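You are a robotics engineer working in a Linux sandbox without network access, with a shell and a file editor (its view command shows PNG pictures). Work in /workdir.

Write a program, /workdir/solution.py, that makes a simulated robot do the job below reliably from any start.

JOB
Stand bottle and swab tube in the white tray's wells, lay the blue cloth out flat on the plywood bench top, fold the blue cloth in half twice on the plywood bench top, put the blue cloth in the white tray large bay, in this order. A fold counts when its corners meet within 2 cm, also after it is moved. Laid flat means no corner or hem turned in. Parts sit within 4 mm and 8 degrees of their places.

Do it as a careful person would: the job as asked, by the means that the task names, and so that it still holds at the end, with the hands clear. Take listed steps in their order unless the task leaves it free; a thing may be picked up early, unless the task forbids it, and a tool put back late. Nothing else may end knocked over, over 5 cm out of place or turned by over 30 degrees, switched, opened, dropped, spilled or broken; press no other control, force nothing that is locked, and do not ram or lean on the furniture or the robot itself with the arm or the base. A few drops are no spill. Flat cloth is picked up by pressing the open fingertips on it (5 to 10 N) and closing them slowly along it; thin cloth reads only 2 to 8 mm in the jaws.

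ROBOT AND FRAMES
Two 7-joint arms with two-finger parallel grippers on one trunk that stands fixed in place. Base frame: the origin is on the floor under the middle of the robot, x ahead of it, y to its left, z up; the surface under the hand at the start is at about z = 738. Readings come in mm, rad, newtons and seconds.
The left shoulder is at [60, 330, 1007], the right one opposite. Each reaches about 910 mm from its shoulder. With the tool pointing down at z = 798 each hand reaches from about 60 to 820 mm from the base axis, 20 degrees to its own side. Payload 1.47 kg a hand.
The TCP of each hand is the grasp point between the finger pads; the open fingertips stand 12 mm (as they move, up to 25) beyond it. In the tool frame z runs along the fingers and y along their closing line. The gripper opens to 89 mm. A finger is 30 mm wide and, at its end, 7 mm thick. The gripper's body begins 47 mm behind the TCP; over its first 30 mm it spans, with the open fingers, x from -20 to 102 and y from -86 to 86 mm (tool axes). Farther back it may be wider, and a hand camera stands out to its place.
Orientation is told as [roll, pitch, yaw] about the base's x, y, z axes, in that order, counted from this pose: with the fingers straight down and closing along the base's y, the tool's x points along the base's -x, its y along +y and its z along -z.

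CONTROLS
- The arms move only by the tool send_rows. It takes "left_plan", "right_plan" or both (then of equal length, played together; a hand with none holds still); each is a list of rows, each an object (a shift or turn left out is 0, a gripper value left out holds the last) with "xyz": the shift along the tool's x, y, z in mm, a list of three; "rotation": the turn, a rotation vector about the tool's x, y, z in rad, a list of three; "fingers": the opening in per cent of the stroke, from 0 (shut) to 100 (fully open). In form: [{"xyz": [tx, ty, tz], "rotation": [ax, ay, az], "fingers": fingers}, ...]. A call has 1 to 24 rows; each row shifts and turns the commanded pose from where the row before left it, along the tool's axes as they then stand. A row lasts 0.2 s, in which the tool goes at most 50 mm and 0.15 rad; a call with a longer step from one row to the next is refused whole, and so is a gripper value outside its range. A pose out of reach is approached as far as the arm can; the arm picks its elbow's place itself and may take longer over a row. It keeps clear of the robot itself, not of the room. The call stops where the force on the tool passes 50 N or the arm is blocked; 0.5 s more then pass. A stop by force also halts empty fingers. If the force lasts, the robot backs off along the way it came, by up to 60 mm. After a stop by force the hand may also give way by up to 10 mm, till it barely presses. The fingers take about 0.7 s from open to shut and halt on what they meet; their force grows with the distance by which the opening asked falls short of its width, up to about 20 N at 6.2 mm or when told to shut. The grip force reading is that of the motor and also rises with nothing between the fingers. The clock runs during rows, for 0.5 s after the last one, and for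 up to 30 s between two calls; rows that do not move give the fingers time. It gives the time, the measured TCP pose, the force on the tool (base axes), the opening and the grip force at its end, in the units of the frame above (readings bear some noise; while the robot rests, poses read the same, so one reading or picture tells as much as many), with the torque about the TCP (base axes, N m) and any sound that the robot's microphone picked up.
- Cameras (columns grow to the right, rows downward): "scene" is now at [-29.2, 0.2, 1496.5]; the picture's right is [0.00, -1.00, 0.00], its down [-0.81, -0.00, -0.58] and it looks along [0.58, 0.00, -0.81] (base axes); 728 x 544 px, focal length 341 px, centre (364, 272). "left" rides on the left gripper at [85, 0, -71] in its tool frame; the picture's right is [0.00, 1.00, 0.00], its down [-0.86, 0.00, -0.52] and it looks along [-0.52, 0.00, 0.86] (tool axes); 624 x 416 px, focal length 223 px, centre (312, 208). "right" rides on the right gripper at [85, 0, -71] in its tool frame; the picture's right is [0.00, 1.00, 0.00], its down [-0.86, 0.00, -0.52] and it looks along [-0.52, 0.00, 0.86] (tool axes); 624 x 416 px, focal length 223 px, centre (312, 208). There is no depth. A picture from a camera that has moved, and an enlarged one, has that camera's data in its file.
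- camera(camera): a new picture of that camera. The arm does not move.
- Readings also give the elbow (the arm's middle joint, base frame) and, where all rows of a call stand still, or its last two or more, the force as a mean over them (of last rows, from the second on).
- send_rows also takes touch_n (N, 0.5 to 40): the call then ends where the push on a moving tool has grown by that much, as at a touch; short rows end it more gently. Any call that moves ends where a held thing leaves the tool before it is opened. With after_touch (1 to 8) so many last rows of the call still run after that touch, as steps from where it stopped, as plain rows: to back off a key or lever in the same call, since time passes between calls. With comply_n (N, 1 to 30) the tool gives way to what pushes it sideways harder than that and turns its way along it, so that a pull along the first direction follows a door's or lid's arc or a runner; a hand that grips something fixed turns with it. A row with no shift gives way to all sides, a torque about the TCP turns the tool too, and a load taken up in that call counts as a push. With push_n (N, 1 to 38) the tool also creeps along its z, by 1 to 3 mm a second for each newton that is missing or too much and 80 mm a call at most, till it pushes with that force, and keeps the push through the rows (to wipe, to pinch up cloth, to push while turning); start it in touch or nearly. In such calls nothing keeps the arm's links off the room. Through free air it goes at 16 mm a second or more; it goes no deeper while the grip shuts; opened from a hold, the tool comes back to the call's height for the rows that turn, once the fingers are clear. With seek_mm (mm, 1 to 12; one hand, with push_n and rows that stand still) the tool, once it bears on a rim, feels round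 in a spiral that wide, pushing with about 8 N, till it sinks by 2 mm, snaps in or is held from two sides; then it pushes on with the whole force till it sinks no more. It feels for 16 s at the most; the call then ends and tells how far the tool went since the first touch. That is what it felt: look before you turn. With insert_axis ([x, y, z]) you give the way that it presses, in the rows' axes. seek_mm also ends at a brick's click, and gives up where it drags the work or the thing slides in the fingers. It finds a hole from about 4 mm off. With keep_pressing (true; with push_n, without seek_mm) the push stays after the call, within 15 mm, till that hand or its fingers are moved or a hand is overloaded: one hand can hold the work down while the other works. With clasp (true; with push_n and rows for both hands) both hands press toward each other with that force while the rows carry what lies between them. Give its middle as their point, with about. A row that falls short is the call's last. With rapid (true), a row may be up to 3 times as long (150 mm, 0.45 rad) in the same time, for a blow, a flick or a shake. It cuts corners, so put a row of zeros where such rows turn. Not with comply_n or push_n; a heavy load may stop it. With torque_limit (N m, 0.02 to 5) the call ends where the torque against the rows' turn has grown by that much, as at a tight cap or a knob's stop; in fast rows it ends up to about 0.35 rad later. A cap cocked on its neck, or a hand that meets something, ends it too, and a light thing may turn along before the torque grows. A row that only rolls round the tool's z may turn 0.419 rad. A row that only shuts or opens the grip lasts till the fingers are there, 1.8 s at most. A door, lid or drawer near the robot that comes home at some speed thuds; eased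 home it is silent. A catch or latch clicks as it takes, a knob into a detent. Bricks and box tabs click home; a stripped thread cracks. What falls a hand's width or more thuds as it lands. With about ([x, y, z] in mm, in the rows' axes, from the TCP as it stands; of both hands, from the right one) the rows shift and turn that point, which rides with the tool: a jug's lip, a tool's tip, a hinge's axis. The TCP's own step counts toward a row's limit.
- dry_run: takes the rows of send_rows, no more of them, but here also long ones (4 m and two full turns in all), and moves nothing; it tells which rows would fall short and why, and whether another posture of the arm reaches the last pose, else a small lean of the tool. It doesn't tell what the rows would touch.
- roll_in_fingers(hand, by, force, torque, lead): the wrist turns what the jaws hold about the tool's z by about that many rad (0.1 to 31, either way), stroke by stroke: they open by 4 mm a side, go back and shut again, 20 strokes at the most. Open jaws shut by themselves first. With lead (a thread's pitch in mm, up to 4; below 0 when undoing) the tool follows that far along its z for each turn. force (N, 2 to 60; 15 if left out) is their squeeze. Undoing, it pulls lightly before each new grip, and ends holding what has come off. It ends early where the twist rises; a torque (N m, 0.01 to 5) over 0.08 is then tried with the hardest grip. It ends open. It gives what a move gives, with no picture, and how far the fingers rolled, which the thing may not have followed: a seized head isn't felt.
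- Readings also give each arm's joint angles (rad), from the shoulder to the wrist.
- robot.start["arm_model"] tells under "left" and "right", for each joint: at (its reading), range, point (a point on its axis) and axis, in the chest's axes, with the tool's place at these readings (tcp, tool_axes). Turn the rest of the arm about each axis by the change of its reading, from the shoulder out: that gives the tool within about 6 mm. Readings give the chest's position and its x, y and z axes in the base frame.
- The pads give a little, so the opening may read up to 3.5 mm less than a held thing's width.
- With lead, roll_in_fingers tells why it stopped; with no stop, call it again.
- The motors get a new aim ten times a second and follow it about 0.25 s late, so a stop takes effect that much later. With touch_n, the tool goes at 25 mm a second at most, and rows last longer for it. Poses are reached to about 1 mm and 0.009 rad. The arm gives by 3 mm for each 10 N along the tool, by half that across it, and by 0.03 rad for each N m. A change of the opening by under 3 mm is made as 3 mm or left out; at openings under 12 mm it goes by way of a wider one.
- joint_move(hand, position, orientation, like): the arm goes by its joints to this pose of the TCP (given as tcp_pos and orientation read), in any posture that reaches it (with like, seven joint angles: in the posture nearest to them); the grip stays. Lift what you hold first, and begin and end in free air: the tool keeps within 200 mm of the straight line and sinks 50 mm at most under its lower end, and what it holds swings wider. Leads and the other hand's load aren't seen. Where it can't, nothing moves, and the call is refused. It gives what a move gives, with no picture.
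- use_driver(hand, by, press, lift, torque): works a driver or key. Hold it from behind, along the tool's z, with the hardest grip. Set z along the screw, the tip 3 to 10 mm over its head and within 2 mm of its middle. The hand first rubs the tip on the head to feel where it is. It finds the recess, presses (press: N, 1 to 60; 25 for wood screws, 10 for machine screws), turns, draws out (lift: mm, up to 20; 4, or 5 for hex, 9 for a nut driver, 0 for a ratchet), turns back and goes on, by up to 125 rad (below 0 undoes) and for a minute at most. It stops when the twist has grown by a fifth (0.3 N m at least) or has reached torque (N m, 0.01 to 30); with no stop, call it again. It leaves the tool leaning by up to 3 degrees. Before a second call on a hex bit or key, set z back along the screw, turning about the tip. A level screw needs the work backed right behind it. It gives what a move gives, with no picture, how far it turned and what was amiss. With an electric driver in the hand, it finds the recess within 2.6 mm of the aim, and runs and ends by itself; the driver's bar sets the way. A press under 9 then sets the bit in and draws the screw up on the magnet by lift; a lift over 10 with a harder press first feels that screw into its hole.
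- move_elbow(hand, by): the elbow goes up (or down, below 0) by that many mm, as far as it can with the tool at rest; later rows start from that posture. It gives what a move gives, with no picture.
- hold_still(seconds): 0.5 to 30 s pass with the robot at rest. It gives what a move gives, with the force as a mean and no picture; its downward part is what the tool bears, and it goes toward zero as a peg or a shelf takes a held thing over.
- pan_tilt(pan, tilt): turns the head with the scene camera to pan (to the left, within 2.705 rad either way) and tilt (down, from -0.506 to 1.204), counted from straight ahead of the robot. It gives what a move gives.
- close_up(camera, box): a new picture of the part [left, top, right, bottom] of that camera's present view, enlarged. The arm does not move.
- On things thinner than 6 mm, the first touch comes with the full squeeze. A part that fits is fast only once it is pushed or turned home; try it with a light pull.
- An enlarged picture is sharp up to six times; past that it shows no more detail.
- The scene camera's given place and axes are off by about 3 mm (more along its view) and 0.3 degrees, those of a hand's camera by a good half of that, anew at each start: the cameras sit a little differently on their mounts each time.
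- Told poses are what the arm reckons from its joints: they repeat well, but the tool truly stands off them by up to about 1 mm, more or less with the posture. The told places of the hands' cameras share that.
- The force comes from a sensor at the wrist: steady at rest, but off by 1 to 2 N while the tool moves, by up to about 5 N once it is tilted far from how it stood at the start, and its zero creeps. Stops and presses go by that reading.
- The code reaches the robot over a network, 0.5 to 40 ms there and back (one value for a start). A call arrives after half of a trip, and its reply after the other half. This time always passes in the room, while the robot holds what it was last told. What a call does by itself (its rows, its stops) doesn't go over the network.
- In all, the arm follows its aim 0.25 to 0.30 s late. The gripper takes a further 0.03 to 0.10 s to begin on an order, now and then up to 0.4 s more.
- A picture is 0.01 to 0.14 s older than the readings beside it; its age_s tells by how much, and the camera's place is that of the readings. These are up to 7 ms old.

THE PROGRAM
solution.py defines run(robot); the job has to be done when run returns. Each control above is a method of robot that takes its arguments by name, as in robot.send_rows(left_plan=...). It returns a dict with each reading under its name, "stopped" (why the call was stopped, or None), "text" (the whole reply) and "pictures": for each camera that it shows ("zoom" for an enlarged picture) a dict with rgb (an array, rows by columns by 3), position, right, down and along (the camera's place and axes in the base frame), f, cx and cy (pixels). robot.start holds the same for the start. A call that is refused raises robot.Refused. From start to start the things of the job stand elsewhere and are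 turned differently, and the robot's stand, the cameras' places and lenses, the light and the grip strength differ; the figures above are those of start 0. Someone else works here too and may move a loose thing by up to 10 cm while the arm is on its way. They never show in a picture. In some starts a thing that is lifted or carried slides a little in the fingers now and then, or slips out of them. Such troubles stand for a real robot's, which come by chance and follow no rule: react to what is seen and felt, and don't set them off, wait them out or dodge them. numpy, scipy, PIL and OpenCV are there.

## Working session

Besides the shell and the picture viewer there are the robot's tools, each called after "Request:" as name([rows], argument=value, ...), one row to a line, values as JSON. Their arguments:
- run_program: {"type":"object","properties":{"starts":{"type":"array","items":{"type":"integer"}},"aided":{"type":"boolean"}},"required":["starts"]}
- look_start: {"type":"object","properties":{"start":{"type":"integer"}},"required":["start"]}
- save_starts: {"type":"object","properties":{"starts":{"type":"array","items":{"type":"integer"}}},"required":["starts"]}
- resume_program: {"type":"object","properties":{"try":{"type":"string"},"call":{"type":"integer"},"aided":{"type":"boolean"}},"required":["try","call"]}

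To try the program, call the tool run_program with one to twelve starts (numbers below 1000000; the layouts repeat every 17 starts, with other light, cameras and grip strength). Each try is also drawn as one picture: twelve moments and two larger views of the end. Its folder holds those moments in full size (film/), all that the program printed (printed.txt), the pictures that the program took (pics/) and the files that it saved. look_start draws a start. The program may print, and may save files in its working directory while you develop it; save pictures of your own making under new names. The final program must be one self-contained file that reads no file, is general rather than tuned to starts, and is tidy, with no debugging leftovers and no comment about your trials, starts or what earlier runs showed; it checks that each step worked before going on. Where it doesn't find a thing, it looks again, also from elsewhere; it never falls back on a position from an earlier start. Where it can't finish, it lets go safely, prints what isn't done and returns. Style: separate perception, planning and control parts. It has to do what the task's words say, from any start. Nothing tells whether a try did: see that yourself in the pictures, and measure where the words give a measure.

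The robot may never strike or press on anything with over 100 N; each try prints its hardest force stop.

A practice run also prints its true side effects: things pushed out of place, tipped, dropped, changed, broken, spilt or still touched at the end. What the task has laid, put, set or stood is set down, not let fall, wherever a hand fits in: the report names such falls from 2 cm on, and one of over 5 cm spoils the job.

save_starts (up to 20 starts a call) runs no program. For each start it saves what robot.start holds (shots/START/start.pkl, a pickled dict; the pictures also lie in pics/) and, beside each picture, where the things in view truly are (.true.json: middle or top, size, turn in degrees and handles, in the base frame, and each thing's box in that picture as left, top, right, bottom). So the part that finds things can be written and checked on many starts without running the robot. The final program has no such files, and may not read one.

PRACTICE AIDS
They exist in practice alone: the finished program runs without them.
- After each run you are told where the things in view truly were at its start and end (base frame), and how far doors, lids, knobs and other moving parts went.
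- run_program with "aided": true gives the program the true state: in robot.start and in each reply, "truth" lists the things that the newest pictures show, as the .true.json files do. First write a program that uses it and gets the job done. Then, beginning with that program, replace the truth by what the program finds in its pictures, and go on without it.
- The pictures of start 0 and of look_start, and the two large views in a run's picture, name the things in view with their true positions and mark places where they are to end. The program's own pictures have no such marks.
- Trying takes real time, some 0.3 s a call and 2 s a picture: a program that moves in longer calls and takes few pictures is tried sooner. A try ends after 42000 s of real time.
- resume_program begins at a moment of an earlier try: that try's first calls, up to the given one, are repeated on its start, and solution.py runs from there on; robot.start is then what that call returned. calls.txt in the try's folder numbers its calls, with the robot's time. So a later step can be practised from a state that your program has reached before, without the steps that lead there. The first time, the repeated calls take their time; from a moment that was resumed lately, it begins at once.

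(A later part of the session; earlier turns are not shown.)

```bash
cd /workdir && cat src/c_see_cloth.py src/f_plan_cloth.py
```

```text
CLOTH_SIDE = 332.0
OUTLINE_STEP = 2.0
EDGE_CONTRAST = 0.007

# A corner of the cloth's outline. Its two edges (counter-clockwise one first) are unit vectors
# away from it, with the lengths over which they run straight. A bold one is sharp and stands far out.
Corner = namedtuple('Corner', 'point index angle edges runs boldness')


def fit_line(points):
    """A point on the best line through these points, and its direction from the first to the last."""
    middle = points.mean(axis=0)
    direction = np.linalg.svd(points - middle, full_matrices=False)[2][0]
    return middle, direction * np.sign(direction @ (points[-1] - points[0]))


def crossing(first, second):
    """Where two level lines meet."""
    normal = left_of(second[1])
    slope = first[1] @ normal
    return first[0] + first[1] * ((second[0] - first[0]) @ normal) / (slope if abs(slope) > 1e-3 else 1e-3)


class Cloth:
    """The cloth's outline as seen from above, counter-clockwise in even steps, and the share of its area that shows."""

    def __init__(self, points):
        points = gaussian_filter1d(points, 1.0, axis=0, mode='wrap')
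        signed_area = cv2.contourArea(points[:, :2].astype(np.float32), True)
        loop = np.vstack([points, points[:1]])[::1 if signed_area > 0 else -1]
        walked = np.r_[0, np.cumsum(np.linalg.norm(np.diff(loop, axis=0), axis=1))]
        marks = np.arange(0, walked[-1], OUTLINE_STEP)
        self.outline = np.column_stack([np.interp(marks, walked, column) for column in loop.T])
        self.share = abs(signed_area) / CLOTH_SIDE ** 2
        self.middle = self.outline.mean(axis=0)
        self.corners = self.find_corners()
        self.sheet = fit_sheet(self)

    def stretch(self, index, start, end):
        """The outline from `start` to `end` mm after one of its points."""
        count = int(abs(end - start) / OUTLINE_STEP) + 1
        return self.outline[np.round(index + np.linspace(start, end, count) / OUTLINE_STEP).astype(int) % len(self.outline)]

    def bends(self, arm):
        """How far the outline turns left at each point, measured over `arm` mm each way."""
        count = int(arm / OUTLINE_STEP)
        after = np.roll(self.outline, -count, axis=0) - self.outline
        before = np.roll(after, count, axis=0)
        return np.arctan2(np.cross(before, after)[:, 2], np.sum(before * after, axis=1))

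    def find_corners(self):
        bends, kinks = self.bends(16), np.abs(self.bends(10)) > 0.36
        boldness = 1.55 * self.bends(70) + 1.3 * self.bends(8)
        corners = []
        for index in np.flatnonzero((bends > 0.5) & (bends == maximum_filter1d(bends, 17, mode='wrap'))):
            runs, lines = [], []
            for way in (1, -1):
                steps = np.arange(8, 260)
                kinked = np.r_[kinks[(index + way * steps[:-1]) % len(kinks)], True]
                runs.append(steps[kinked.argmax()] * OUTLINE_STEP + 4)
                lines.append(fit_line(self.stretch(index, way * 7, way * np.clip(runs[-1] - 4, 22, 50))))
            tip, point = crossing(*lines), self.outline[index]
            bluntness = np.linalg.norm(self.stretch(index, -10, 10) - tip, axis=1).min()
            angle = float(np.arccos(np.clip(lines[0][1] @ lines[1][1], -1, 1)))
            corners.append(Corner(tip if bluntness < 6 else point, index, angle, (lines[0][1], lines[1][1]), runs, boldness[index]))
        return corners

    def nearest(self, point):
        return self.outline[np.argmin(np.linalg.norm(self.outline - point, axis=1))]


class Sheet:
    """A four-sided figure, given by its sides' lines counter-clockwise; side i runs from corner i to the next."""

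    def __init__(self, lines):
        self.lines = lines
        self.corners = np.array([crossing(lines[i - 1], lines[i]) for i in range(4)])
        self.middles = (self.corners + np.roll(self.corners, -1, axis=0)) / 2
        self.lengths = np.linalg.norm(np.roll(self.corners, -1, axis=0) - self.corners, axis=1)
        self.outward = np.array([-left_of(along) for _, along in lines])
        self.middle = self.corners.mean(axis=0)
        self.diagonals = np.linalg.norm(self.corners[:2] - self.corners[2:], axis=1)

    def side_toward(self, direction):
        return int(np.argmax(self.outward @ direction))


def fit_sheet(cloth):
    """The four-sided figure that follows the cloth's outline best."""
    box = cv2.boxPoints(cv2.minAreaRect(cloth.outline[:, :2].astype(np.float32)))
    box = [at_height(p, cloth.middle[2]) for p in box[::1 if cv2.contourArea(box, True) > 0 else -1]]
    sheet = Sheet([(box[i], level(box[(i + 1) % 4] - box[i])) for i in range(4)])
    side = np.argmax([(cloth.outline - middle) @ outward for middle, outward in zip(sheet.middles, sheet.outward)], axis=0)
    lines = []
    for i, (_, along) in enumerate(sheet.lines):
        position = (cloth.outline - sheet.middles[i]) @ along
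        own = np.flatnonzero((side == i) & (np.abs(position) < 0.42 * sheet.lengths[i]))
        lines.append(fit_line(cloth.outline[own[np.argsort(position[own])]]) if len(own) > 10 else sheet.lines[i])
    return Sheet(lines)


def misfit(cloth):
    """How far the outline strays from its figure's sides, and how far it stays from its corners."""
    sheet = cloth.sheet
    outside = np.max([(cloth.outline - middle) @ outward for middle, outward in zip(sheet.middles, sheet.outward)], axis=0)
    return np.abs(outside).max(), max(apart(cloth.nearest(corner), corner) for corner in sheet.corners)


def is_heap(cloth):
    """Whether the cloth is too compact for two hands."""
    return cloth.share < 0.3 and np.linalg.norm(cloth.outline - cloth.middle, axis=1).max() < 0.45 * CLOTH_SIDE


def is_open(cloth):
    """Whether the cloth lies in one layer, but for ripples and curled corners."""
    return cloth.share > 0.92 and np.ptp(cloth.sheet.lengths) < 22 and misfit(cloth)[1] < 32


def is_flat(cloth, slack):
    """Whether the cloth shows its whole square, with no hem turned in."""
    sheet = cloth.sheet
    return (cloth.share > 0.96 - 0.005 * slack and np.ptp(sheet.lengths) < 13 + slack / 2
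            and np.ptp(sheet.diagonals) < 16 + slack and misfit(cloth)[0] < 9 + slack / 3)


def is_rectangle(cloth, length, width, slack):
    """Whether the outline is a clean rectangle of this size, with no layer standing out by more than `slack`."""
    sides = cloth.sheet.lengths
    excess = np.roll(sides, int(sides[1::2].sum() > sides[::2].sum())) - [length, width, length, width]
    return -slack - 4 < excess.min() and excess.max() < slack and max(misfit(cloth)) < slack + 2


def lies_in_bay(cloth, tray):
    """Whether the cloth lies between the walls of the tray's large bay."""
    return (max(map(tray.distance, cloth.outline)) < 4 and abs((cloth.sheet.middle - tray.bay()) @ left_of(tray.ahead)) < 22
            and ((cloth.outline - tray.bay()) @ tray.ahead).max() < tray.scale * TRAY_WIDTH / 2 + 8)


def refine_sheet(view, sheet, needed):
    """The figure as a hand camera sees it from nearby; None unless the needed sides are where they were."""
    blue, across = view.evidence('blue'), np.arange(-22, 22.1, 0.5)
    lines = list(sheet.lines)
    for i, (_, along) in enumerate(sheet.lines):
        points = sheet.middles[i] + np.linspace(-0.46, 0.46, 60)[:, None] * sheet.lengths[i] * along
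        profiles = view.sample(blue, points[:, None] + across[:, None] * sheet.outward[i])
        counts = (profiles > 0).sum(axis=1)
        beyond = np.take_along_axis(profiles, np.minimum(counts[:, None] + np.arange(4, 9), len(across) - 1), axis=1)
        clear = ((profiles[:, :6].min(axis=1) > 0.5) & (beyond.max(axis=1) < -0.5)
                 & (np.linalg.norm((points - view.position)[:, :2], axis=1) < 260))
        if clear.sum() >= 6:
            lines[i] = sheet.middles[i] + sheet.outward[i] * (across[0] + 0.5 * np.median(counts[clear])), along
        elif i in needed:
            return None
    return Sheet(lines)


def find_cloth(view, level_z, allowed):
    """The largest patch of blue wherever allowed(point) holds; None if there is none."""
    plan = Plan((120, -700), (1000, 700), level_z, 1.25)
    mask = (view.sample(view.evidence('blue'), plan.points) > 0).astype(np.uint8)
    for outline in blobs(cv2.morphologyEx(mask, cv2.MORPH_OPEN, disc(3)), 5000):
        if allowed(plan.place(outline).mean(axis=0)):
            return Cloth(plan.place(outline))
    return None


def has_moved(view, cloth):
    """Whether blue shows outside the cloth's known outline; the hands may hide part of it."""
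    plan = Plan(cloth.outline.min(axis=0) - 100, cloth.outline.max(axis=0) + 100, cloth.middle[2], 3.0)
    outside = cv2.dilate(plan.fill(cloth.outline), disc(5)) == 0
    return np.sum(outside & (view.sample(view.evidence('blue'), plan.points) > 0.8)) * plan.cell ** 2 > 500


def cloth_shift(view, cloth, point):
    """How far the cloth round a point lies from where its known outline has it; None if it is not there."""
    search, half = 24, 62
    wide = Plan(point - half - search, point + half + search, cloth.middle[2], 1.0)
    seen = view.sample(view.evidence('blue'), wide.points)
    expected = 2 * wide.fill(cloth.outline).astype(np.float32) - 1
    inner = seen[search:-search, search:-search]
    agreement = cv2.matchTemplate(expected, inner, cv2.TM_CCORR)[::-1, ::-1] / max(np.abs(inner).sum(), 3000)
    shifts = Plan((-search, -search), (search, search), 0, 1.0).points
    best = np.unravel_index(np.argmax(agreement - 0.0012 * np.linalg.norm(shifts, axis=2)), agreement.shape)
    return shifts[best] if agreement[best] > 0.8 and np.abs(shifts[best]).max() < search else None


def bluntness(view, sheet, index):
    """How far the cloth stays from one of the figure's corners, seen from nearby; None if it is not there."""
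    seen = refine_sheet(view, sheet, ((index - 1) % 4, index))
    if seen is None:
        return None
    corner = seen.corners[index]
    plan = Plan(corner - 50, corner + 50, corner[2], 1.0)
    blue = cv2.morphologyEx((view.sample(view.evidence('blue'), plan.points) > 0).astype(np.uint8), cv2.MORPH_OPEN, disc(3))
    return float(np.linalg.norm(plan.points - corner, axis=2)[blue > 0].min(initial=50))


def innermost_edge(view, corner, along, inward):
    """How far in from a corner the innermost edge of a layer begins that runs roughly `along`."""
    depths, lengths = np.arange(-10, 55, 0.25), np.arange(14, 50, 0.5)[:, None, None]
    profiles = [view.sample(view.light, corner + lengths * (along + slope * inward) + depths[:, None] * inward)
                for slope in np.arange(-0.4, 0.41, 0.02)]
    steps = np.abs(np.median(gaussian_filter1d(profiles, 2, axis=2, order=1), axis=1)).max(axis=0)
    return depths[(steps > EDGE_CONTRAST) & (steps == maximum_filter1d(steps, 49))].max(initial=depths[0])


def corner_spread(view, sheet, index):
    """How far apart the layers' corners lie at one of the figure's corners, as far as they show."""
    corner, first, second = sheet.corners[index], sheet.lines[index][1], -sheet.lines[index - 1][1]
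    plan = Plan(corner - 70, corner + 70, corner[2], 0.5)
    blue = cv2.morphologyEx((view.sample(view.evidence('blue'), plan.points) > 0).astype(np.uint8), cv2.MORPH_OPEN, disc(3))
    points = plan.points[blue > 0]
    if not len(points):
        return np.inf
    tips = [points[np.argmin(points @ (first * share + second * (1 - share)))] for share in (0.5, 0.25, 0.75)]
    tips.append(tips[0] + first * innermost_edge(view, tips[0], second, first) + second * innermost_edge(view, tips[0], first, second))
    return max(apart(*pair) for pair in itertools.combinations(tips, 2))


def lopsidedness(view, point, lead, middle):
    """How much farther the cloth reaches ahead of a raised point than behind it."""
    blue, reaches, steps = view.evidence('blue'), [], np.arange(80, 200)
    starts = point + np.arange(4, 24, 2)[:, None, None] * level(middle - point)
    for way in (1, -1):
        profiles = view.sample(blue, starts + steps[:, None] * way * lead)
        reaches.append(np.median(np.where(gaussian_filter1d(profiles, 1.5) > 0, steps, steps[0]).max(axis=1)))
    return float(reaches[0] - reaches[1])


# Where to pinch the cloth, which way is to lead there when it is laid down again, how wide the
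# fingers open and how far they point back. They close along the lead; shut ones only press on the cloth.
Pinch = namedtuple('Pinch', 'point lead opening slant', defaults=(0.0,))
# How the cloth is laid: where the fingertips end, the way that they go, the length that hangs from them
# and, if it is drawn in over the bench's front edge, how far before the end it hangs there. With a
# radius, the cloth goes on from that end in a quarter circle to the left.
Lay = namedtuple('Lay', 'end direction length edge radius', defaults=(0.0, 0.0))
# A hand's part in a carry: its pinch, its side of the lead (1 left, -1 right) and its camera's (1 out, -1 in).
Share = namedtuple('Share', 'pinch side camera')
Carry = namedtuple('Carry', 'shares lay')

DRAW_LENGTH = 70.0
STROKE_FROM, STROKE_TO = 72.0, 18.0
EDGE_MARGIN, FALL_MARGIN, TRAY_MARGIN = 25.0, 95.0, 65.0
# In a bend the cloth trails this far behind the fingertips, which keep this height and then run out straight.
# At the open edge the fingers point back, since layers that kink sharply round them shift against each other.
BEND_TRAIL, BEND_HEIGHT, BEND_RUN_OUT, BEND_SLANT = 90.0, 35.0, 100.0, 0.5
# With the fingers pointing back a little, one reaches the bench while the other stands on the folded cloth.
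STOWING_SLANT, SPINE_CLEARANCE = 0.17, 12.0
STAND_FRONT = 170.0
CLOSE_SPAN = 260.0


def reaching(arm, tip, R, axis=None):
    """The pose with the shut fingertips at `tip`, leaning (about `axis`) as far as the arm's reach demands."""
    lean = np.cross(level(tip - arm.shoulder), UP)
    if axis is not None:
        lean = axis * np.sign(axis @ lean)

    def cost(angle):
        wrist = tip - (WRIST_LENGTH + fingertip(0)) * (turn(lean * angle) @ R[:, 2]) - arm.shoulder
        return max(0, norm(wrist) - 680) + max(0, wrist[2] - 350) + 40 * angle

    R = turn(lean * min(np.arange(0, 0.85 if axis is None else 0.5, 0.08), key=cost)) @ R
    return Pose(tip - R[:, 2] * fingertip(0), R)


def pinching_axes(share, lead, span, slant):
    """The tool's axes for a pinch; hands that work close together lean apart."""
    outward = left_of(lead) * share.side
    tilt = max(0.0, (178 - span) / 220) if span else 0.0
    return turn(left_of(lead) * slant) @ tool_axes(-UP * np.cos(tilt) - outward * np.sin(tilt), outward * share.camera)


def pinch_pose(arm, share, span):
    """The fingers on the cloth."""
    point, lead, opening, slant = share.pinch
    R = pinching_axes(share, lead, span, slant)
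    R = reaching(arm, point, R, R[:, 1] if opening else None).R
    return Pose(at_height(point - R[:, 2] * fingertip(opening), point[2] + finger_depth(R, opening)), R)


def holding_pose(arm, share, span, middle, lead, left_slant=0.0):
    """A hand's pose when the held edge has this middle and faces `lead`; near the trunk the fingers point back."""
    back = turn(left_of(AHEAD) * np.clip((310 - middle[0]) / 300, 0, 0.45))
    R = back @ pinching_axes(share, lead, span, left_slant * (share.side > 0))
    return reaching(arm, middle + left_of(lead) * share.side * span / 2, R, left_of(lead) if 0 < span < CLOSE_SPAN else None)


def held_edge(shares):
    """The middle, lead and span of what these hands pinch."""
    first, last = shares[0], shares[-1]
    if len(shares) == 1:
        return first.pinch.point, first.pinch.lead, 0.0
    along = first.pinch.point - last.pinch.point
    return last.pinch.point + along / 2, -left_of(level(along)) * first.side, norm(along)


def approach_poses(arm, share, span):
    """From high up and off to the side down to where the hand camera checks the pinch."""
    pose = pinch_pose(arm, share, span)
    aside = left_of(share.pinch.lead) * share.side * (max(0, 330 - span) / 2 if span else 0)
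    return [arm.staging(shifted(pose, aside), share.pinch.point[2] + TRAVEL_HEIGHT), shifted(pose, UP * 85)]


def laying_course(lay):
    """The held edge is drawn well ahead as it sinks, so that the cloth lies down taut.

    A cloth that comes in over the bench's edge cannot tuck its corners under as it lands.
    """
    length, edge = lay.length, lay.edge
    if edge:
        steps = [(edge, length + 25), (edge, 0.45 * length), (0.37 * length, 0.4 * length)]
    else:
        steps = [(1.22 * length, 0.85 * length + 62), (0.86 * length, 0.92 * length), (0.37 * length, 0.5 * length)]
    steps += [(22, 10 + 0.16 * length), (0, 15)]
    course = [(lay.end - lay.direction * before + UP * height, lay.direction) for before, height in steps]
    if not lay.radius:
        return course
    pivot = lay.end + left_of(lay.direction) * lay.radius
    leads = [heading(bearing(lay.direction) + angle) for angle in np.linspace(0, np.pi / 2, 5)]
    bend = [(pivot - left_of(lead) * lay.radius + lead * BEND_TRAIL + UP * BEND_HEIGHT, lead) for lead in leads]
    end = at_height(bend[-1][0], lay.end[2] + 15) + leads[-1] * BEND_RUN_OUT, leads[-1]
    return course[:1] + [(*step, BEND_SLANT) for step in (course[1], *bend, end)]


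def lifting_course(start, lead, lay):
    """The middle and lead of the held edge, from the bench up to where the cloth hangs over its new place."""
    swing = wrap(bearing(lay.direction) - bearing(lead))
    shift, height = lay.end - lay.direction * min(lay.edge or 1.22 * lay.length, 170) - start, 0.92 * lay.length + 55
    return [(start + shift * way + UP * height * rise, heading(bearing(lead) + swing * turned))
            for way, rise, turned in ((0, 0.15, 0), (0.4, 0.65, 0), (0.7, 1, 0.25), (0.9, 1, 0.5), (1, 1, 0.75), (1, 1, 1))]


def course_of(start, lead, lay):
    """The whole way of the held edge; where nothing hangs, the cloth is only drawn along the bench."""
    return lifting_course(start, lead, lay) + laying_course(lay) if lay.length else [(lay.end, lead)]


def arm_points(arm, q):
    """Points along the forearm and the hand's body."""
    tool, joints, _ = arm.forward(q)
    return np.vstack([np.linspace(joints[3], joints[4], 6), np.linspace(joints[4], tool.p - 120 * tool.R[:, 2], 3)])


def rate_carry(arms, shares, lay, known):
    """The best camera sides for these shares, and how hard the carry then is on the arms."""
    start, lead, span = held_edge(list(shares.values()))
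    course = course_of(start, lead, lay)
    chosen, paths, total = {}, [], 0.0
    for hand, share in shares.items():
        arm, options = arms[hand], []
        for camera in (share.camera,) if 0 < span < CLOSE_SPAN else (-1, 1):
            option = share._replace(camera=camera)
            poses = approach_poses(arm, option, span) + [pinch_pose(arm, option, span)]
            key = hand, share.side, camera
            if key not in known:
                tracks = [arm.track(q, poses) for q in arm.postures(poses[0])]
                known[key] = sorted(((strain, postures[-1]) for postures, strain in tracks), key=lambda t: t[0])[:2]
            tilt = 2 * abs(poses[-1].R[2, 0])
            for first, q in known[key]:
                if first < 10:
                    postures, strain = arm.track(q, [holding_pose(arm, option, span, *step) for step in course])
                    options.append((max(first, strain) + tilt, option, [q] + postures))
        if not options:
            return np.inf, None
        strain, chosen[hand], postures = min(options, key=lambda option: option[0])
        paths.append([arm_points(arm, q) for q in postures])
        total += strain
    if len(paths) == 2:
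        gap = min(np.linalg.norm(a[:, None] - b, axis=2).min() for a, b in zip(*paths))
        total += max(0, 145 - gap) / 5
    return total, Carry(chosen, lay)


def plan_carry(arms, pinches, lays):
    """Which hands take these pinches, and which of the (cost, lay) pairs they lay the cloth to; None if none can."""
    if len(pinches) == 1:
        casts = [{hand: Share(pinches[0], 1, 1)} for hand in SIDE]
    else:
        side = np.sign((pinches[0].point - pinches[1].point) @ left_of(pinches[0].lead + pinches[1].lead))
        casts = [{first: Share(pinches[0], side, -side), second: Share(pinches[1], -side, side)}
                 for first, second in itertools.permutations(SIDE)]
    lead = held_edge(list(casts[0].values()))[1]
    lays = [(cost + 0.4 * abs(wrap(bearing(lay.direction) - bearing(lead))), lay) for cost, lay in lays]
    best, least, known = None, 9.0, {}
    for cost, lay in sorted(lays, key=lambda option: option[0]):
        for shares in casts:
            if cost + 0.5 < least:
                strain, carry = rate_carry(arms, shares, lay, known)
                if cost + strain < least:
                    best, least = carry, cost + strain
    return best


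class Room:
    """The free plywood to the right of the tray."""

    def __init__(self, arms, bench, tray):
        self.bench, self.tray = bench, tray
        self.width = bench.coordinates(tray.outline())[1].min() - TRAY_MARGIN
        self.handy = at_height((arms['left'].shoulder + arms['right'].shoulder) / 2 + AHEAD * 400, bench.corner[2])

    def way_in(self, points, margin=EDGE_MARGIN):
        """The shortest shift that brings these points on to the free plywood, this far from its front edge."""
        ahead, left = self.bench.coordinates(points)
        sideways = min(max(0, EDGE_MARGIN - left.min()), self.width - left.max())
        return self.bench.place(max(0, margin - ahead.min()), sideways) - self.bench.corner

    def holds(self, points):
        """Whether these points lie on the plywood and clear of the tray."""
        return norm(self.way_in(points)) < EDGE_MARGIN

    def lay(self, direction, length, width):
        """A lay as handy as the room allows, well back from the front edge."""
        end = self.handy + direction * length / 2
        covered = [end + direction * along + left_of(direction) * side * width / 2
                   for along in (25, -length - 10) for side in (1, -1)]
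        return Lay(end + self.way_in(covered, FALL_MARGIN), direction, length)

    def lay_from_edge(self, ahead, left, length):
        """A lay that ends at this place and begins in the gap between the robot's stand and the bench."""
        gap = self.bench.place(0, left)[0] - STAND_FRONT
        return Lay(self.bench.place(ahead, left), self.bench.ahead, length, ahead + min(gap / 2, 45))

    def lay_over_edge(self, length, width, margin):
        """A lay from the front edge inward that leaves the cloth `margin` behind that edge."""
        left = np.clip(self.bench.coordinates(self.handy)[1], width / 2 + EDGE_MARGIN, self.width - width / 2)
        return self.lay_from_edge(margin + length, left, length)

    def lay_toward_tray(self, length):
        """A lay over the front edge that bends round, so that the held edge ends facing the large bay."""
        radius = 100
        left = np.clip(self.bench.coordinates(self.handy)[1] - 100, 115, self.width - radius - BEND_TRAIL - BEND_RUN_OUT - 60)
        return self.lay_from_edge(self.bench.coordinates(self.tray.bay())[0] - radius, left, length)._replace(radius=radius)

    def spreading_lays(self, pinches):
        """Lays for a cloth that hangs from these pinches, each with a cost for being awkward."""
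        ahead, left, length = self.bench.ahead, left_of(self.bench.ahead), CLOTH_SIDE - 38
        if len(pinches) == 1:
            return [(0, self.lay(way * left, 400, 200)) for way in (1, -1)]
        return ([(0, self.lay_over_edge(length, CLOTH_SIDE, DRAW_LENGTH + 35))]
                + [(3, self.lay(direction, length, CLOTH_SIDE)) for direction in (-ahead, left, -left)])

    def is_clear(self, pinch):
        """Whether the fingers stay off the tray's walls: beside the tray or well within its large bay."""
        tray = self.tray
        tips = [pinch.point + way * pinch.lead * (pinch.opening / 2 + 8) for way in (1, -1)]
        return (all(tray.distance(tip) > 24 for tip in tips)
                or all(tray.distance(tip) < -20 and (tip - tray.bay()) @ tray.ahead < 60 for tip in tips))


def trust(cloth, corner, laid, blunt):
    """How well a corner of the outline serves as a hold; the trailing ones have hung free, so they are likely the cloth's own.

    A blunt corner may be turned in and has to hang free. If it has, it is curled and a pinch bends it back.
    """
    trailing = laid is not None and corner.point @ laid < (cloth.outline @ laid).min() + 20
    if any(apart(corner.point, point) < 70 for point in blunt):
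        return 3.0 if trailing else 0.02
    return float(1 / (1 + np.exp(4.5 - corner.boldness - 1.6 * cloth.share - 1.2 * trailing)))


def corner_pinch(corner, lead, opening):
    """A pinch just inside a corner."""
    depth = (opening / 2 - 1) / np.sin(np.clip(corner.angle, 1.2, 1.8) / 2)
    return Pinch(corner.point + level(corner.edges[0] + corner.edges[1]) * depth, lead, opening)


def edge_lead(corner, edge, lead):
    """The outward direction of one of a corner's edges, kept near to the common lead of both hands."""
    outward = left_of(corner.edges[edge]) * (-1, 1)[edge]
    return heading(bearing(lead) + np.clip(wrap(bearing(outward) - bearing(lead)), -0.6, 0.6))


def spreading_options(cloth, laid, blunt, opening):
    """Ways to take hold of a cloth that is not yet flat, each with its promise.

    Best are both corners of a side that was not held last; then a corner and its hem, one corner, and last the middle.
    """
    def fresh(lead):
        return 0.35 if laid is not None and lead @ laid > 0.7 else 1

    options = []
    for a, b in itertools.permutations(cloth.corners, 2):
        along, span = level(b.point - a.point), apart(a.point, b.point)
        lead = -left_of(along)
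        if 170 < span < 1.06 * CLOTH_SIDE and (cloth.middle - a.point) @ lead < 0:
            neighbours = 1 / (1 + (((cloth.outline - a.point) @ lead).max() / 80) ** 4)
            facing = 0.7 + 0.3 * min(a.edges[0] @ along, -b.edges[1] @ along)
            whole = min(span / CLOTH_SIDE, 1) ** (2 * cloth.share) * (min(*a.runs, *b.runs, 80) / 40) ** 0.4
            both = trust(cloth, a, laid, blunt) * trust(cloth, b, laid, blunt)
            options.append((both * neighbours * facing * whole * fresh(lead),
                            [corner_pinch(corner, edge_lead(corner, edge, lead), opening) for edge, corner in enumerate((a, b))]))
    for corner in cloth.corners:
        for way, run in zip((1, -1), corner.runs):
            middle, along = fit_line(cloth.stretch(corner.index, way * (run - 34), way * (run - 6)))
            lead = -left_of(along) * way
            if 165 < run < 1.06 * CLOTH_SIDE:
                options.append((trust(cloth, corner, laid, blunt) * 0.3 * run / CLOTH_SIDE,
                                [corner_pinch(corner, lead, opening), Pinch(middle - lead * opening / 2, lead, opening)]))
        lead = -level(corner.edges[0] + corner.edges[1])
        options.append((0.1 * trust(cloth, corner, laid, blunt) * fresh(lead), [corner_pinch(corner, lead, opening + 10)]))
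    options.append((1e-6, [Pinch(cloth.middle, AHEAD, opening)]))
    return [option for option in options if len(option[1]) == 1 or not is_heap(cloth)]


def turned_over(pinches):
    """The same hold, to be laid down the other way and so on its other face."""
    return [pinch._replace(lead=-pinch.lead) for pinch in pinches]


def drawing_pinches(cloth, side):
    """Where shut fingertips press on one side of the cloth to draw it along."""
    sheet = cloth.sheet
    outward, along = sheet.outward[side], sheet.lines[side][1]
    return [Pinch(cloth.nearest(sheet.middles[side] + along * way * 0.36 * sheet.lengths[side]) - outward * 16, outward, 0)
            for way in (1, -1)]


def plan_strokes(arms, sheet, first):
    """For each hand, a stroke of the shut fingertips out toward one of two opposite corners, if both are within reach."""
    strokes = {}
    for hand, index in zip(('right', 'left'), sorted((first, first + 2), key=lambda i: sheet.corners[i][1])):
        corner, outward = sheet.corners[index], level(sheet.corners[index] - sheet.middle)
        share = Share(Pinch(corner - outward * STROKE_FROM, outward, 0), 1, 1)
        strain, strokes[index] = rate_carry(arms, {hand: share}, Lay(corner, outward, 0), {})
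        if strain > 9:
            return {}
    return strokes


def folding_leads(ahead, corners):
    """Leads for the first fold, best first. The right one of the trailing corners ends on top and should not be curled."""
    def cost(lead):
        _, blunt = min(corners, key=lambda corner: corner[0] @ (lead + left_of(lead)))
        return max(blunt, 4) - 2 * (lead @ ahead)

    return sorted((ahead, left_of(ahead), -left_of(ahead)), key=cost)


def midline_pinches(sheet, lead, opening, insets):
    """Pinches just behind the line that halves the sheet, near its left and right end as seen along `lead`."""
    pinches, left = [], sheet.side_toward(left_of(lead))
    for side, inset in zip((left, (left + 2) % 4), insets):
        inward = level(sheet.middles[side - 2] - sheet.middles[side])
        ahead = left_of(inward) * np.sign(left_of(inward) @ lead)
        pinches.append(Pinch(sheet.middles[side] + inward * inset - ahead * 1.5, ahead, opening))
    return pinches


def plan_stowing(sheet, tray, depth):
    """The left hand takes the spine that faces the tray, with one finger `depth` inside it, and lays it in the bay."""
    left, opening = left_of(tray.ahead), depth + SPINE_CLEARANCE
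    side = sheet.side_toward(left)
    pinch = Pinch(sheet.middles[side] - sheet.outward[side] * (depth - opening / 2), sheet.outward[side], opening, STOWING_SLANT)
    return Carry({'left': Share(pinch, 1, 1)}, Lay(tray.bay() + left * 62 + UP * TRAY_FLOOR, left, CLOTH_SIDE / 2 - 30))
```

```bash
cd /workdir && cat src/g_control.py src/h_job_items.py; ls
```

```text
# ======================================================================================
# Control
# ======================================================================================

class Body:
    """Moves the arms and takes pictures."""

    ROWS_PER_CALL = 24
    EASY = 0.8

    def __init__(self, robot):
        self.robot = robot
        self.readings = robot.start
        chest = np.array(robot.start['chest position'], float)
        self.arms = {hand: ArmModel(hand, robot.start['arm_model'][hand], chest) for hand in SIDE}
        self.table = NOMINAL_TABLE

    def pose(self, hand):
        angles = self.readings[hand + '_orientation']
        return Pose(np.array(self.readings[hand + '_tcp_pos'], float),
                    Rotation.from_euler('xyz', angles).as_matrix() @ TOOL_AT_ZERO)

    def joints(self, hand):
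        return np.array(self.readings[hand + '_joint angles'], float)

    def opening(self, hand):
        return float(self.readings[hand + '_opening'])

    def grasp_force(self, hand):
        return float(self.readings[hand + '_grasp_force'])

    def send(self, plans, **options):
        """Plays rows for one or both hands; returns why they were stopped, or None."""
        for first in range(0, len(next(iter(plans.values()))), self.ROWS_PER_CALL):
            part = {hand + '_plan': rows[first:first + self.ROWS_PER_CALL] for hand, rows in plans.items()}
            self.readings = self.robot.send_rows(**part, **options)
            if self.readings['stopped']:
                return self.readings['stopped']
        return None

    def follow(self, paths, step=45.0, opening=None, settle=0, **options):
        """Leads the hands together through their poses; an opening may be given for each pose."""
        last = {hand: self.pose(hand) for hand in paths}
        plans = {hand: [] for hand in paths}
        length = len(next(iter(paths.values())))
        openings = opening if isinstance(opening, list) else [opening] * length
        for index in range(length):
            count = max(steps_between(last[hand], paths[hand][index], step, 0.14) for hand in paths)
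            for hand in paths:
                for pose in between(last[hand], paths[hand][index], count):
                    before = last[hand]
                    row = {'xyz': (before.R.T @ (pose.p - before.p)).tolist(),
                           'rotation': turn_vector(before.R.T @ pose.R).tolist()}
                    if openings[index] is not None:
                        row['fingers'] = 100 * min(openings[index], STROKE) / STROKE
                    plans[hand].append(row)
                    last[hand] = pose
        return self.send({hand: rows + [{}] * settle for hand, rows in plans.items()}, **options)

    def move(self, hand, *poses, **options):
        return self.follow({hand: list(poses)}, **options)

    def grip(self, hands, opening, **options):
        return self.send({hand: [{'fingers': 100 * opening / STROKE}] for hand in hands}, **options)

    def lift_off(self, hands, height):
        """Raises hands that press on something by this much, taking the load off slowly."""
        heights = [*np.arange(0.5, 3.1, 0.5), height]
        self.follow({hand: [shifted(self.pose(hand), UP * up) for up in heights] for hand in hands}, step=20, settle=1)

    def rise(self, hands, height):
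        """Lifts those hands that are lower to this height over the bench; hands close together part first."""
        if apart(self.pose('left').p, self.pose('right').p) < CLOSE_SPAN:
            self.follow({hand: [shifted(self.pose(hand), left_of(AHEAD) * SIDE[hand] * 110 + UP * 40)] for hand in SIDE})
        low = [hand for hand in hands if self.pose(hand).p[2] < self.table + height - 15]
        paths = {}
        for hand in low:
            pose = self.pose(hand)
            paths[hand] = [self.arms[hand].staging(pose, self.table + min(height, 160)),
                           self.arms[hand].staging(pose, self.table + height)]
        if paths:
            self.follow(paths)

    def go_by_joints(self, hand, pose, posture):
        """Tells whether the arm found a way to this pose and posture."""
        angles = Rotation.from_matrix(pose.R @ TOOL_AT_ZERO).as_euler('xyz')
        try:
            self.readings = self.robot.joint_move(hand=hand, position=pose.p.tolist(),
                                                  orientation=angles.tolist(), like=posture.tolist())
        except self.robot.Refused:
            return False
        return True

    def swing(self, hand, pose, posture):
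        """Changes an arm's posture by its joints, high over the bench, and in several goes if need be."""
        arm = self.arms[hand]
        self.rise([hand], TRAVEL_HEIGHT)
        for share in (0, 0.5, 0.3, 0.7):
            partway = self.joints(hand) + share * (posture - self.joints(hand))
            if share:
                self.go_by_joints(hand, arm.staging(arm.forward(partway)[0], self.table + TRAVEL_HEIGHT), partway)
            if self.go_by_joints(hand, pose, posture):
                return

    def prepare(self, hand, poses):
        """Gives the arm a posture from which it can go straight through all these poses."""
        arm = self.arms[hand]
        present = arm.track(self.joints(hand), poses)[1]
        if present > self.EASY:
            stage = arm.staging(poses[0], self.table + TRAVEL_HEIGHT)
            posture, strain = arm.best_start([stage] + poses)
            if strain < present - 0.2:
                self.swing(hand, stage, posture)

    def park(self, *hands):
        """Takes hands out to the sides, clear of the work and of the head camera's view."""
        paths = {}
        for hand in hands:
            pose = Pose(np.array([330.0, 480.0 * SIDE[hand], self.table + TRAVEL_HEIGHT]),
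                        tool_axes(-UP, AHEAD - SIDE[hand] * left_of(AHEAD)))
            if norm(pose.p - self.pose(hand).p) > 30:
                paths[hand] = [pose]
        self.rise(list(paths), TRAVEL_HEIGHT)
        for hand, poses in paths.items():
            self.prepare(hand, poses)
        if paths:
            self.follow(paths)

    def touch_down(self, hand, depth, force=3.0):
        """Lowers a hand gently by up to `depth`; tells whether it met something."""
        stop = self.move(hand, shifted(self.pose(hand), -UP * depth), step=3.0, touch_n=force)
        return stop is not None and not has_slipped(stop)


def has_slipped(stop):
    return stop is not None and 'left the tool' in stop


class Eyes:
    """Takes pictures of given places, with what is known of the cameras' errors taken out."""

    def __init__(self, robot, body):
        self.robot, self.body = robot, body
        self.at_start = {name: View(picture) for name, picture in robot.start['pictures'].items()}
        self.tool_at_start = {hand: body.pose(hand) for hand in SIDE}
        self.corrections = {name: np.zeros(3) for name in ('scene', 'left', 'right')}

    def box(self, camera, points):
        view = self.at_start[camera]
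        if camera in SIDE:
            now, then = self.body.pose(camera), self.tool_at_start[camera]
            points = then.p + (points - now.p) @ now.R @ then.R.T
        pixels = view.project(points)
        middle = (pixels.min(axis=0) + pixels.max(axis=0)) / 2
        share = np.clip((np.ptp(pixels, axis=0) / view.size).max(), 0.2, 1)
        low = np.clip(middle - view.size * share / 2, 0, view.size * (1 - share))
        return [int(v) for v in np.r_[low, low + view.size * share]]

    def look(self, camera, points=None):
        """A view from a camera, enlarged on these points if any are given."""
        if points is None:
            picture = self.robot.camera(camera=camera)['pictures'][camera]
        else:
            picture = self.robot.close_up(camera=camera, box=self.box(camera, np.asarray(points)))['pictures']['zoom']
        if camera not in SIDE:
            return View(picture, self.corrections[camera])
        tool = self.body.pose(camera)
        view = View(picture, tool.R @ self.corrections[camera])
        view.hide_gripper(tool)
        return view

    def calibrate(self, hand):
        """Corrects a hand camera's place by the shut fingertips, seen against the plywood."""
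        tool = self.body.pose(hand)
        error = fingertip_error(self.look(hand, cube(tool.p + tool.R[:, 2] * 20, 40)), tool)
        if error is not None:
            self.corrections[hand] += tool.R.T @ error


# ======================================================================================
# The job
# ======================================================================================

def note(*words):
    """Progress and findings, for whoever watches the robot."""
    print(*words)


class Workplace:
    """What is known of the bench and the tray; kept up to date from the head camera."""

    def __init__(self, robot):
        self.body = Body(robot)
        self.eyes = Eyes(robot, self.body)
        self.bench = self.tray = None

    def overview(self):
        """A look at the whole bench with the hands out of the way."""
        self.body.park('left', 'right')
        z = self.body.table
        reach = [[x, y, z] for x in (300, 860) for y in (-480, 560)]
        for points in (reach, None, reach):
            view = self.eyes.look('scene', points)
            tray = find_tray(view, z)
            if tray is not None:
                self.tray = tray
                return view
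        if self.tray is None:
            raise Failure('the tray is not in sight')
        return view

    def survey(self):
        """Finds bench and tray, feels the bench's height and checks the hand cameras."""
        body = self.body
        view = self.overview()
        self.find_bench()
        spot = free_spot(view, self.bench, self.tray.place(0, -250), 80)
        heights = []
        for hand in SIDE:
            pose = Pose(spot + UP * 120, tool_axes(-UP, -SIDE[hand] * left_of(AHEAD)))
            body.prepare(hand, [pose])
            body.move(hand, shifted(pose, UP * 60), pose, opening=0, settle=2)
            self.eyes.calibrate(hand)
            body.move(hand, shifted(pose, -UP * (100 - fingertip(0))), step=30)
            if body.touch_down(hand, 42):
                heights.append(body.pose(hand).p[2] - fingertip(0))
            body.park(hand)
        if not heights:
            raise Failure('the bench top could not be felt')
        body.table = min(heights) if np.ptp(heights) > 4 else float(np.mean(heights))
        self.overview()
        self.find_bench()

    def find_bench(self):
        for _ in range(3):
            self.bench = find_bench(self.eyes.look('scene'), self.body.table, self.tray)
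            if self.bench is not None:
                return
        raise Failure('the edges of the plywood top are not in sight')

    def on_bench(self, point):
        ahead, left = self.bench.coordinates(point)
        return -10 < ahead < 750 and -60 < left < 1150


class ItemTask:
    """Stands the bottle or the swab tube in its well."""

    def __init__(self, place, kind):
        self.place, self.body, self.eyes, self.kind = place, place.body, place.eyes, kind
        self.scale, self.uncovered = 1.0, 0

    def locate(self):
        place, view = self.place, self.place.overview()
        for _ in range(2):
            item = (find_item(view, self.kind, self.body.table, place.tray, place.on_bench, self.scale)
                    or find_in_well(view, self.kind, place.tray, self.scale))
            if item is not None:
                return view, item
            view = self.eyes.look('scene')
        return view, self.search_by_hand()

    def search_by_hand(self):
        """Looks down on the bench and into the tray with the hand cameras."""
        for hand, point in (('left', self.place.tray.centre), ('right', self.place.bench.place(250, 250))):
            pose = self.body.arms[hand].staging(Pose(point, tool_axes(-UP, AHEAD)), self.body.table + TRAVEL_HEIGHT)
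            self.body.prepare(hand, [pose])
            self.body.move(hand, pose, opening=STROKE, settle=1)
            item = find_item(self.eyes.look(hand), self.kind, self.body.table, self.place.tray,
                             self.place.on_bench, self.scale)
            self.body.park(hand)
            if item is not None:
                return item
        return None

    def is_seated(self, item):
        return item is not None and is_upright(item) and apart(item.foot, self.place.tray.well(self.kind)) < 16

    def run(self):
        for _ in range(12):
            view, item = self.locate()
            if self.is_seated(item):
                return True
            try:
                if item is None:
                    note(f'The {self.kind.name} is not in sight.')
                elif is_upright(item):
                    self.move_to_well(item)
                elif not self.uncover(view, item):
                    self.stand_up(view, item)
            except Slip as slip:
                note(f'The {self.kind.name} slipped.')
                self.give_up_hold(*slip.args)
        return self.is_seated(self.locate()[1])

    def uncover(self, view, item):
        """Draws the cloth off the item's cap if it lies over it; tells whether there was need."""
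        cap = item.foot + item.axis * (self.kind.length * item.scale - 8) + UP * 5
        if self.uncovered >= 2 or not cloth_over(view, cap, 6):
            return False
        self.uncovered += 1
        body = self.body
        point = at_height(cap + item.axis * 58, body.table + 4)
        hand = min(SIDE, key=lambda h: apart(point, body.arms[h].shoulder))
        R = tool_axes(-UP, item.axis)
        poses = [reaching(body.arms[hand], point + item.axis * along + UP * up, R, R[:, 1])
                 for along, up in ((0, 200), (0, 70), (0, 0), (10, 12), (100, 16), (100, 70))]
        body.prepare(hand, poses)
        body.move(hand, *poses[:2], opening=56)
        body.move(hand, poses[2], step=5, touch_n=4)
        body.grip([hand], 0)
        body.move(hand, *poses[3:5], step=15)
        body.grip([hand], 50)
        body.move(hand, poses[5])
        return True

    def look_closer(self, hand, item):
        """Finds the item again with the camera of the hand that hovers over it."""
        view = self.eyes.look(hand, cube(middle_of(item, self.kind), 0.5 * self.kind.length + 10))
        return refine_item(view, self.kind, item)

    def width(self):
        return 2 * self.kind.radius * self.scale

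    def grips_body(self, hand):
        return abs(self.body.opening(hand) + 1 - self.width()) < 4.5

    def take(self, hand, item, grasp, clearance):
        """Lowers the open hand on an item and shuts it; the item in the tool's axes, or None."""
        body = self.body
        body.move(hand, shifted(grasp, UP * clearance), step=20)
        stopped = body.move(hand, grasp, step=5, touch_n=6)
        if stopped and body.pose(hand).p[2] > grasp.p[2] + 4:
            return None
        body.grip([hand], 0)
        if not self.grips_body(hand):
            body.grip([hand], self.width() + 16)
            return None
        held = in_tool(item, body.pose(hand))
        return held._replace(foot=held.foot * [1, 0, 1], axis=unit(held.axis * [1, 0, 1]))

    def carry(self, hand, *poses, **options):
        if has_slipped(self.body.move(hand, *poses, **options)) or not self.grips_body(hand):
            raise Slip(hand)

    def give_up_hold(self, hand):
        """Lowers what the fingers may still have caught, and opens them."""
        if self.body.opening(hand) > 4:
            self.body.touch_down(hand, 55, 2.5)
        self.let_go(hand)

    def check_hold(self, hand, held):
        """The item's place in the hand, taken from a picture if it has clearly swung or slid sideways."""
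        tool = self.body.pose(hand)
        item = in_base(held, tool)
        middle, reach = middle_of(item, self.kind), 0.5 * self.kind.length + 15
        seen = ItemMatcher(self.eyes.look(hand, cube(middle, reach - 15)), self.kind, middle, reach).held(item, tool)
        shift, swing = seen.foot - item.foot, norm(seen.axis - item.axis)
        seen = seen._replace(foot=seen.foot - seen.axis * (shift @ seen.axis))
        slid = norm(seen.foot - item.foot) > 4.5 or swing > 0.1
        return in_tool(seen, tool) if slid and seen.score > 0.3 and norm(shift) < 28 and swing < 0.45 else held

    def set_down(self, hand, held, spot):
        """Stands the held item on the bench and opens the hand."""
        self.carry(hand, carrying(held, spot + UP * 24, UP, level(self.body.pose(hand).R[:, 1])), step=5, touch_n=5)
        self.body.touch_down(hand, 50)
        self.let_go(hand)

    def let_go(self, hand):
        self.body.send({hand: [{'fingers': 100 * (self.width() + extra) / STROKE} for extra in (6, 22)]})

    def stand_up(self, view, item):
        """Takes the lying item, turns it upright and stands it beside the tray."""
        body, kind, place = self.body, self.kind, self.place
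        spot = free_spot(view, place.bench, place.tray.place(30, -225), 75)
        by_tray = min(place.tray.distance(item.foot + item.axis * along) for along in (50, 110)) < 45
        plan = None if by_tray else plan_uprighting(body.arms, kind, item, spot, body.table)
        if plan is None:
            return self.lay_handier(view, item)
        hand, hover = plan.hand, plan.poses[0]
        body.prepare(hand, plan.poses)
        body.move(hand, body.arms[hand].staging(hover, body.table + 200), hover, opening=2 * kind.radius + 17, settle=1)
        item = self.look_closer(hand, item)
        if item is None:
            return
        self.scale = float(np.clip(item.scale, 0.95, 1.05))
        held = self.take(hand, item, side_grasp(kind, item), 45)
        if held is None:
            return
        poses = uprighting_poses(kind, held, body.pose(hand), spot, plan.toward)
        self.carry(hand, poses[0], step=15)
        self.carry(hand, *poses[1:], step=30, settle=1)
        self.set_down(hand, self.check_hold(hand, held), spot)
        body.move(hand, shifted(body.pose(hand), UP * 45 - plan.toward * 60), step=25)

    def lay_handier(self, view, item):
        """Moves an item that lies awkwardly to where it can be stood up."""
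        body, kind, bench = self.body, self.kind, self.place.bench
        spot, axis = free_spot(view, bench, bench.place(130, 330), 85), -left_of(bench.ahead)
        plan = plan_relaying(body.arms, kind, item, spot, axis)
        if plan is None:
            raise Failure(f'the {kind.name} lies out of reach')
        hand, camera = plan
        grasp = waist_grasp(kind, item, camera)
        hover = shifted(grasp, UP * 90)
        body.prepare(hand, [hover, grasp] + relaying_poses(grasp, camera, spot, axis))
        body.move(hand, body.arms[hand].staging(hover, body.table + 200), hover, opening=2 * kind.radius + 17, settle=1)
        item = self.look_closer(hand, item)
        if item is not None and self.take(hand, item, waist_grasp(kind, item, camera), 50) is not None:
            self.carry(hand, *relaying_poses(body.pose(hand), camera, spot, axis), step=25)
            body.touch_down(hand, 55)
            self.let_go(hand)

    def move_to_well(self, item):
        """Takes the standing item from above and lowers it into its well."""
        body, kind, tray = self.body, self.kind, self.place.tray
        camera_side = -left_of(tray.ahead)
        clearance = (kind.length - kind.top_grip) * self.scale + 32
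        grasp = top_grasp(kind, item, camera_side)
        hover = shifted(grasp, UP * (clearance + 25))
        over_well = shifted(grasp, tray.well(kind) - item.foot + UP * 50)
        hand = min(SIDE, key=lambda h: body.arms[h].best_start([hover, grasp, over_well])[1] + (h == 'right'))
        body.prepare(hand, [hover, grasp, over_well])
        body.move(hand, body.arms[hand].staging(hover, body.table + 240), hover, opening=self.width() + 34, settle=1)
        item = self.look_closer(hand, item)
        held = item and self.take(hand, item, top_grasp(kind, item, camera_side), clearance)
        if held is None:
            return
        if not self.insert(hand, held):
            held = self.check_hold(hand, held)
            pose = carrying(held, at_height(item.foot, body.table + 48), UP, level(body.pose(hand).R[:, 1]))
            self.carry(hand, Pose(at_height(body.pose(hand).p, pose.p[2]), pose.R), pose, step=25)
            self.set_down(hand, held, item.foot)
        body.move(hand, shifted(body.pose(hand), UP * clearance), step=20)

    def insert(self, hand, held):
        """Carries the item to its well and lets go of it there; tells whether that came about."""
        body, kind, tray = self.body, self.kind, self.place.tray
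        closing, well = level(body.pose(hand).R[:, 1]), tray.well(kind)

        def over(point, height):
            return carrying(held, at_height(point, body.table + height), UP, closing)

        def height():
            return body.pose(hand).p[2] - over(well, TRAY_FLOOR).p[2]

        for _ in range(2):
            self.carry(hand, over(in_base(held, body.pose(hand)).foot, 48), step=15)
            self.carry(hand, over(well - tray.ahead * 62, 48), step=30, settle=2)
            well = find_well(self.eyes.look(hand, cube(well + UP * 15, 45)), kind, well, tray.scale)
            if well is None:
                return False
            held = self.check_hold(hand, held)
            self.carry(hand, over(well, 48), over(well, WELL_TOP + 15), step=20, settle=1)
            body.touch_down(hand, WELL_TOP + 30, 2.5)
            first_touch = height()
            if first_touch > 14 and self.grips_body(hand):
                body.send({hand: [{}, {}]}, push_n=6, seek_mm=6)
            if height() < max(14, first_touch - 12) or not self.grips_body(hand):
                self.let_go(hand)
                return True
        return False
__pycache__
dev
pics
runs
shots
solution.py
src
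start0
tmp
```

```bash
cd /workdir && ls runs | tail -20; ls runs/*226* | head; cat runs/078*226*/printed.txt | head -120; cat dev/x32.py; cat dev/x28.py
```

```text
077_start214
077_start217
077_start218
077_start219
077_start220
077_start221
077_start222
077_start223
078_start203
078_start204
078_start217
078_start224
078_start225
078_start226
078_start227
078_start228
078_start229
078_start230
078_start231
078_start232
act024.pkl
act027.pkl
act031.pkl
act035.pkl
act039.pkl
act043.pkl
act047.pkl
act048.pkl
act053.pkl
act054.pkl
27 s 35 p 50 p 94 D 94 p 96 D 99 98 100 z10 diag 473 470 fold1 o 2.0 2.4 e14 un(l2.0 r2.4) 84 R [292 320 271 330] [20.  5.] p 98 D 100 100 100 z9 diag 476 471 fold1 o 2.0 2.4 e14 un(l2.0 r2.4) 91 R [326 324 285 334] [8. 7.] SPREADING_MOVES = 16
def run(robot):
    spy, place = start_dev(robot); body = place.body; n = layout_of(robot)
    place.survey()
    for kind in (BOTTLE, TUBE): ItemTask(place, kind).run() or print('ITEMFAIL')
    task = ClothTask(place); task.locate(); left = left_of(place.bench.ahead)
    def own(): return np.array(spy.thing('cloth')['own_corners'])
    def offs():
        q = own()[np.argsort(spy.layer)]; q = q[1:] - q[0]; return np.r_[-q @ left, q @ left_of(left)]
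    hook(ClothHands, 'shut', lambda h, f: h.span == 0 and h.shares.get('left') and h.shares['left'].pinch.slant and print('j%.0f' % body.grasp_force('left'), end=' '))
    def trial(depth, tilt, force):
        if not is_rectangle(task.cloth, 168, 168, 25): return True
        before = offs(); carry = plan_stowing(task.cloth.sheet, place.tray, depth); sh = carry.shares['left']
        if not task.room.is_clear(sh.pinch): return True
        lay = carry.lay._replace(end=at_height(sh.pinch.point - left * 12, body.table)); hands = ClothHands(place, Carry({'left': sh}, lay))
        print('|T', depth, tilt, force, end=' ')
        ok = hands.approach() and hands.aim_at_sheet(task.cloth.sheet) and hands.take_hold(TWO_LAYERS, 1, 20, lambda h: h.scoop(tilt, force))
        if ok: hands.carry(laying_course(lay)[-1:], 15); hands.let_go(28)
        task.locate(); print('d%.0f' % np.abs(offs() - before).max(), end=' ')
        return ok
    for attempt in range(2):
        task.spread(task.spines() if attempt else None); task.fold_across(); task.locate()
        if not is_rectangle(task.cloth, 332, 166, 16): continue
        task.fold_again(); task.locate()
        r = [trial(24, 0, 7), trial(24, 0.26, 7)]
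        if not all(r):
            for v in ((24, 0, 7), (24, 0, 12), (24, 0.26, 10), (20, 0.4, 7), (28, 0.26, 10), (24, 0, 7)): trial(*v)
        print()
        if spy.last['time'] > 1000: break
plain_run = run
def run(robot):
    try: plain_run(robot)
    except Exception: print(traceback.format_exc()[-300:])
FOLDING_ATTEMPTS = 3
plain_run = run
def run(robot):
    global Workplace
    spy, place = start_dev(robot)
    Workplace = lambda robot: place
    try: plain_run(spy)
    except Exception: print(traceback.format_exc()[-500:])
```

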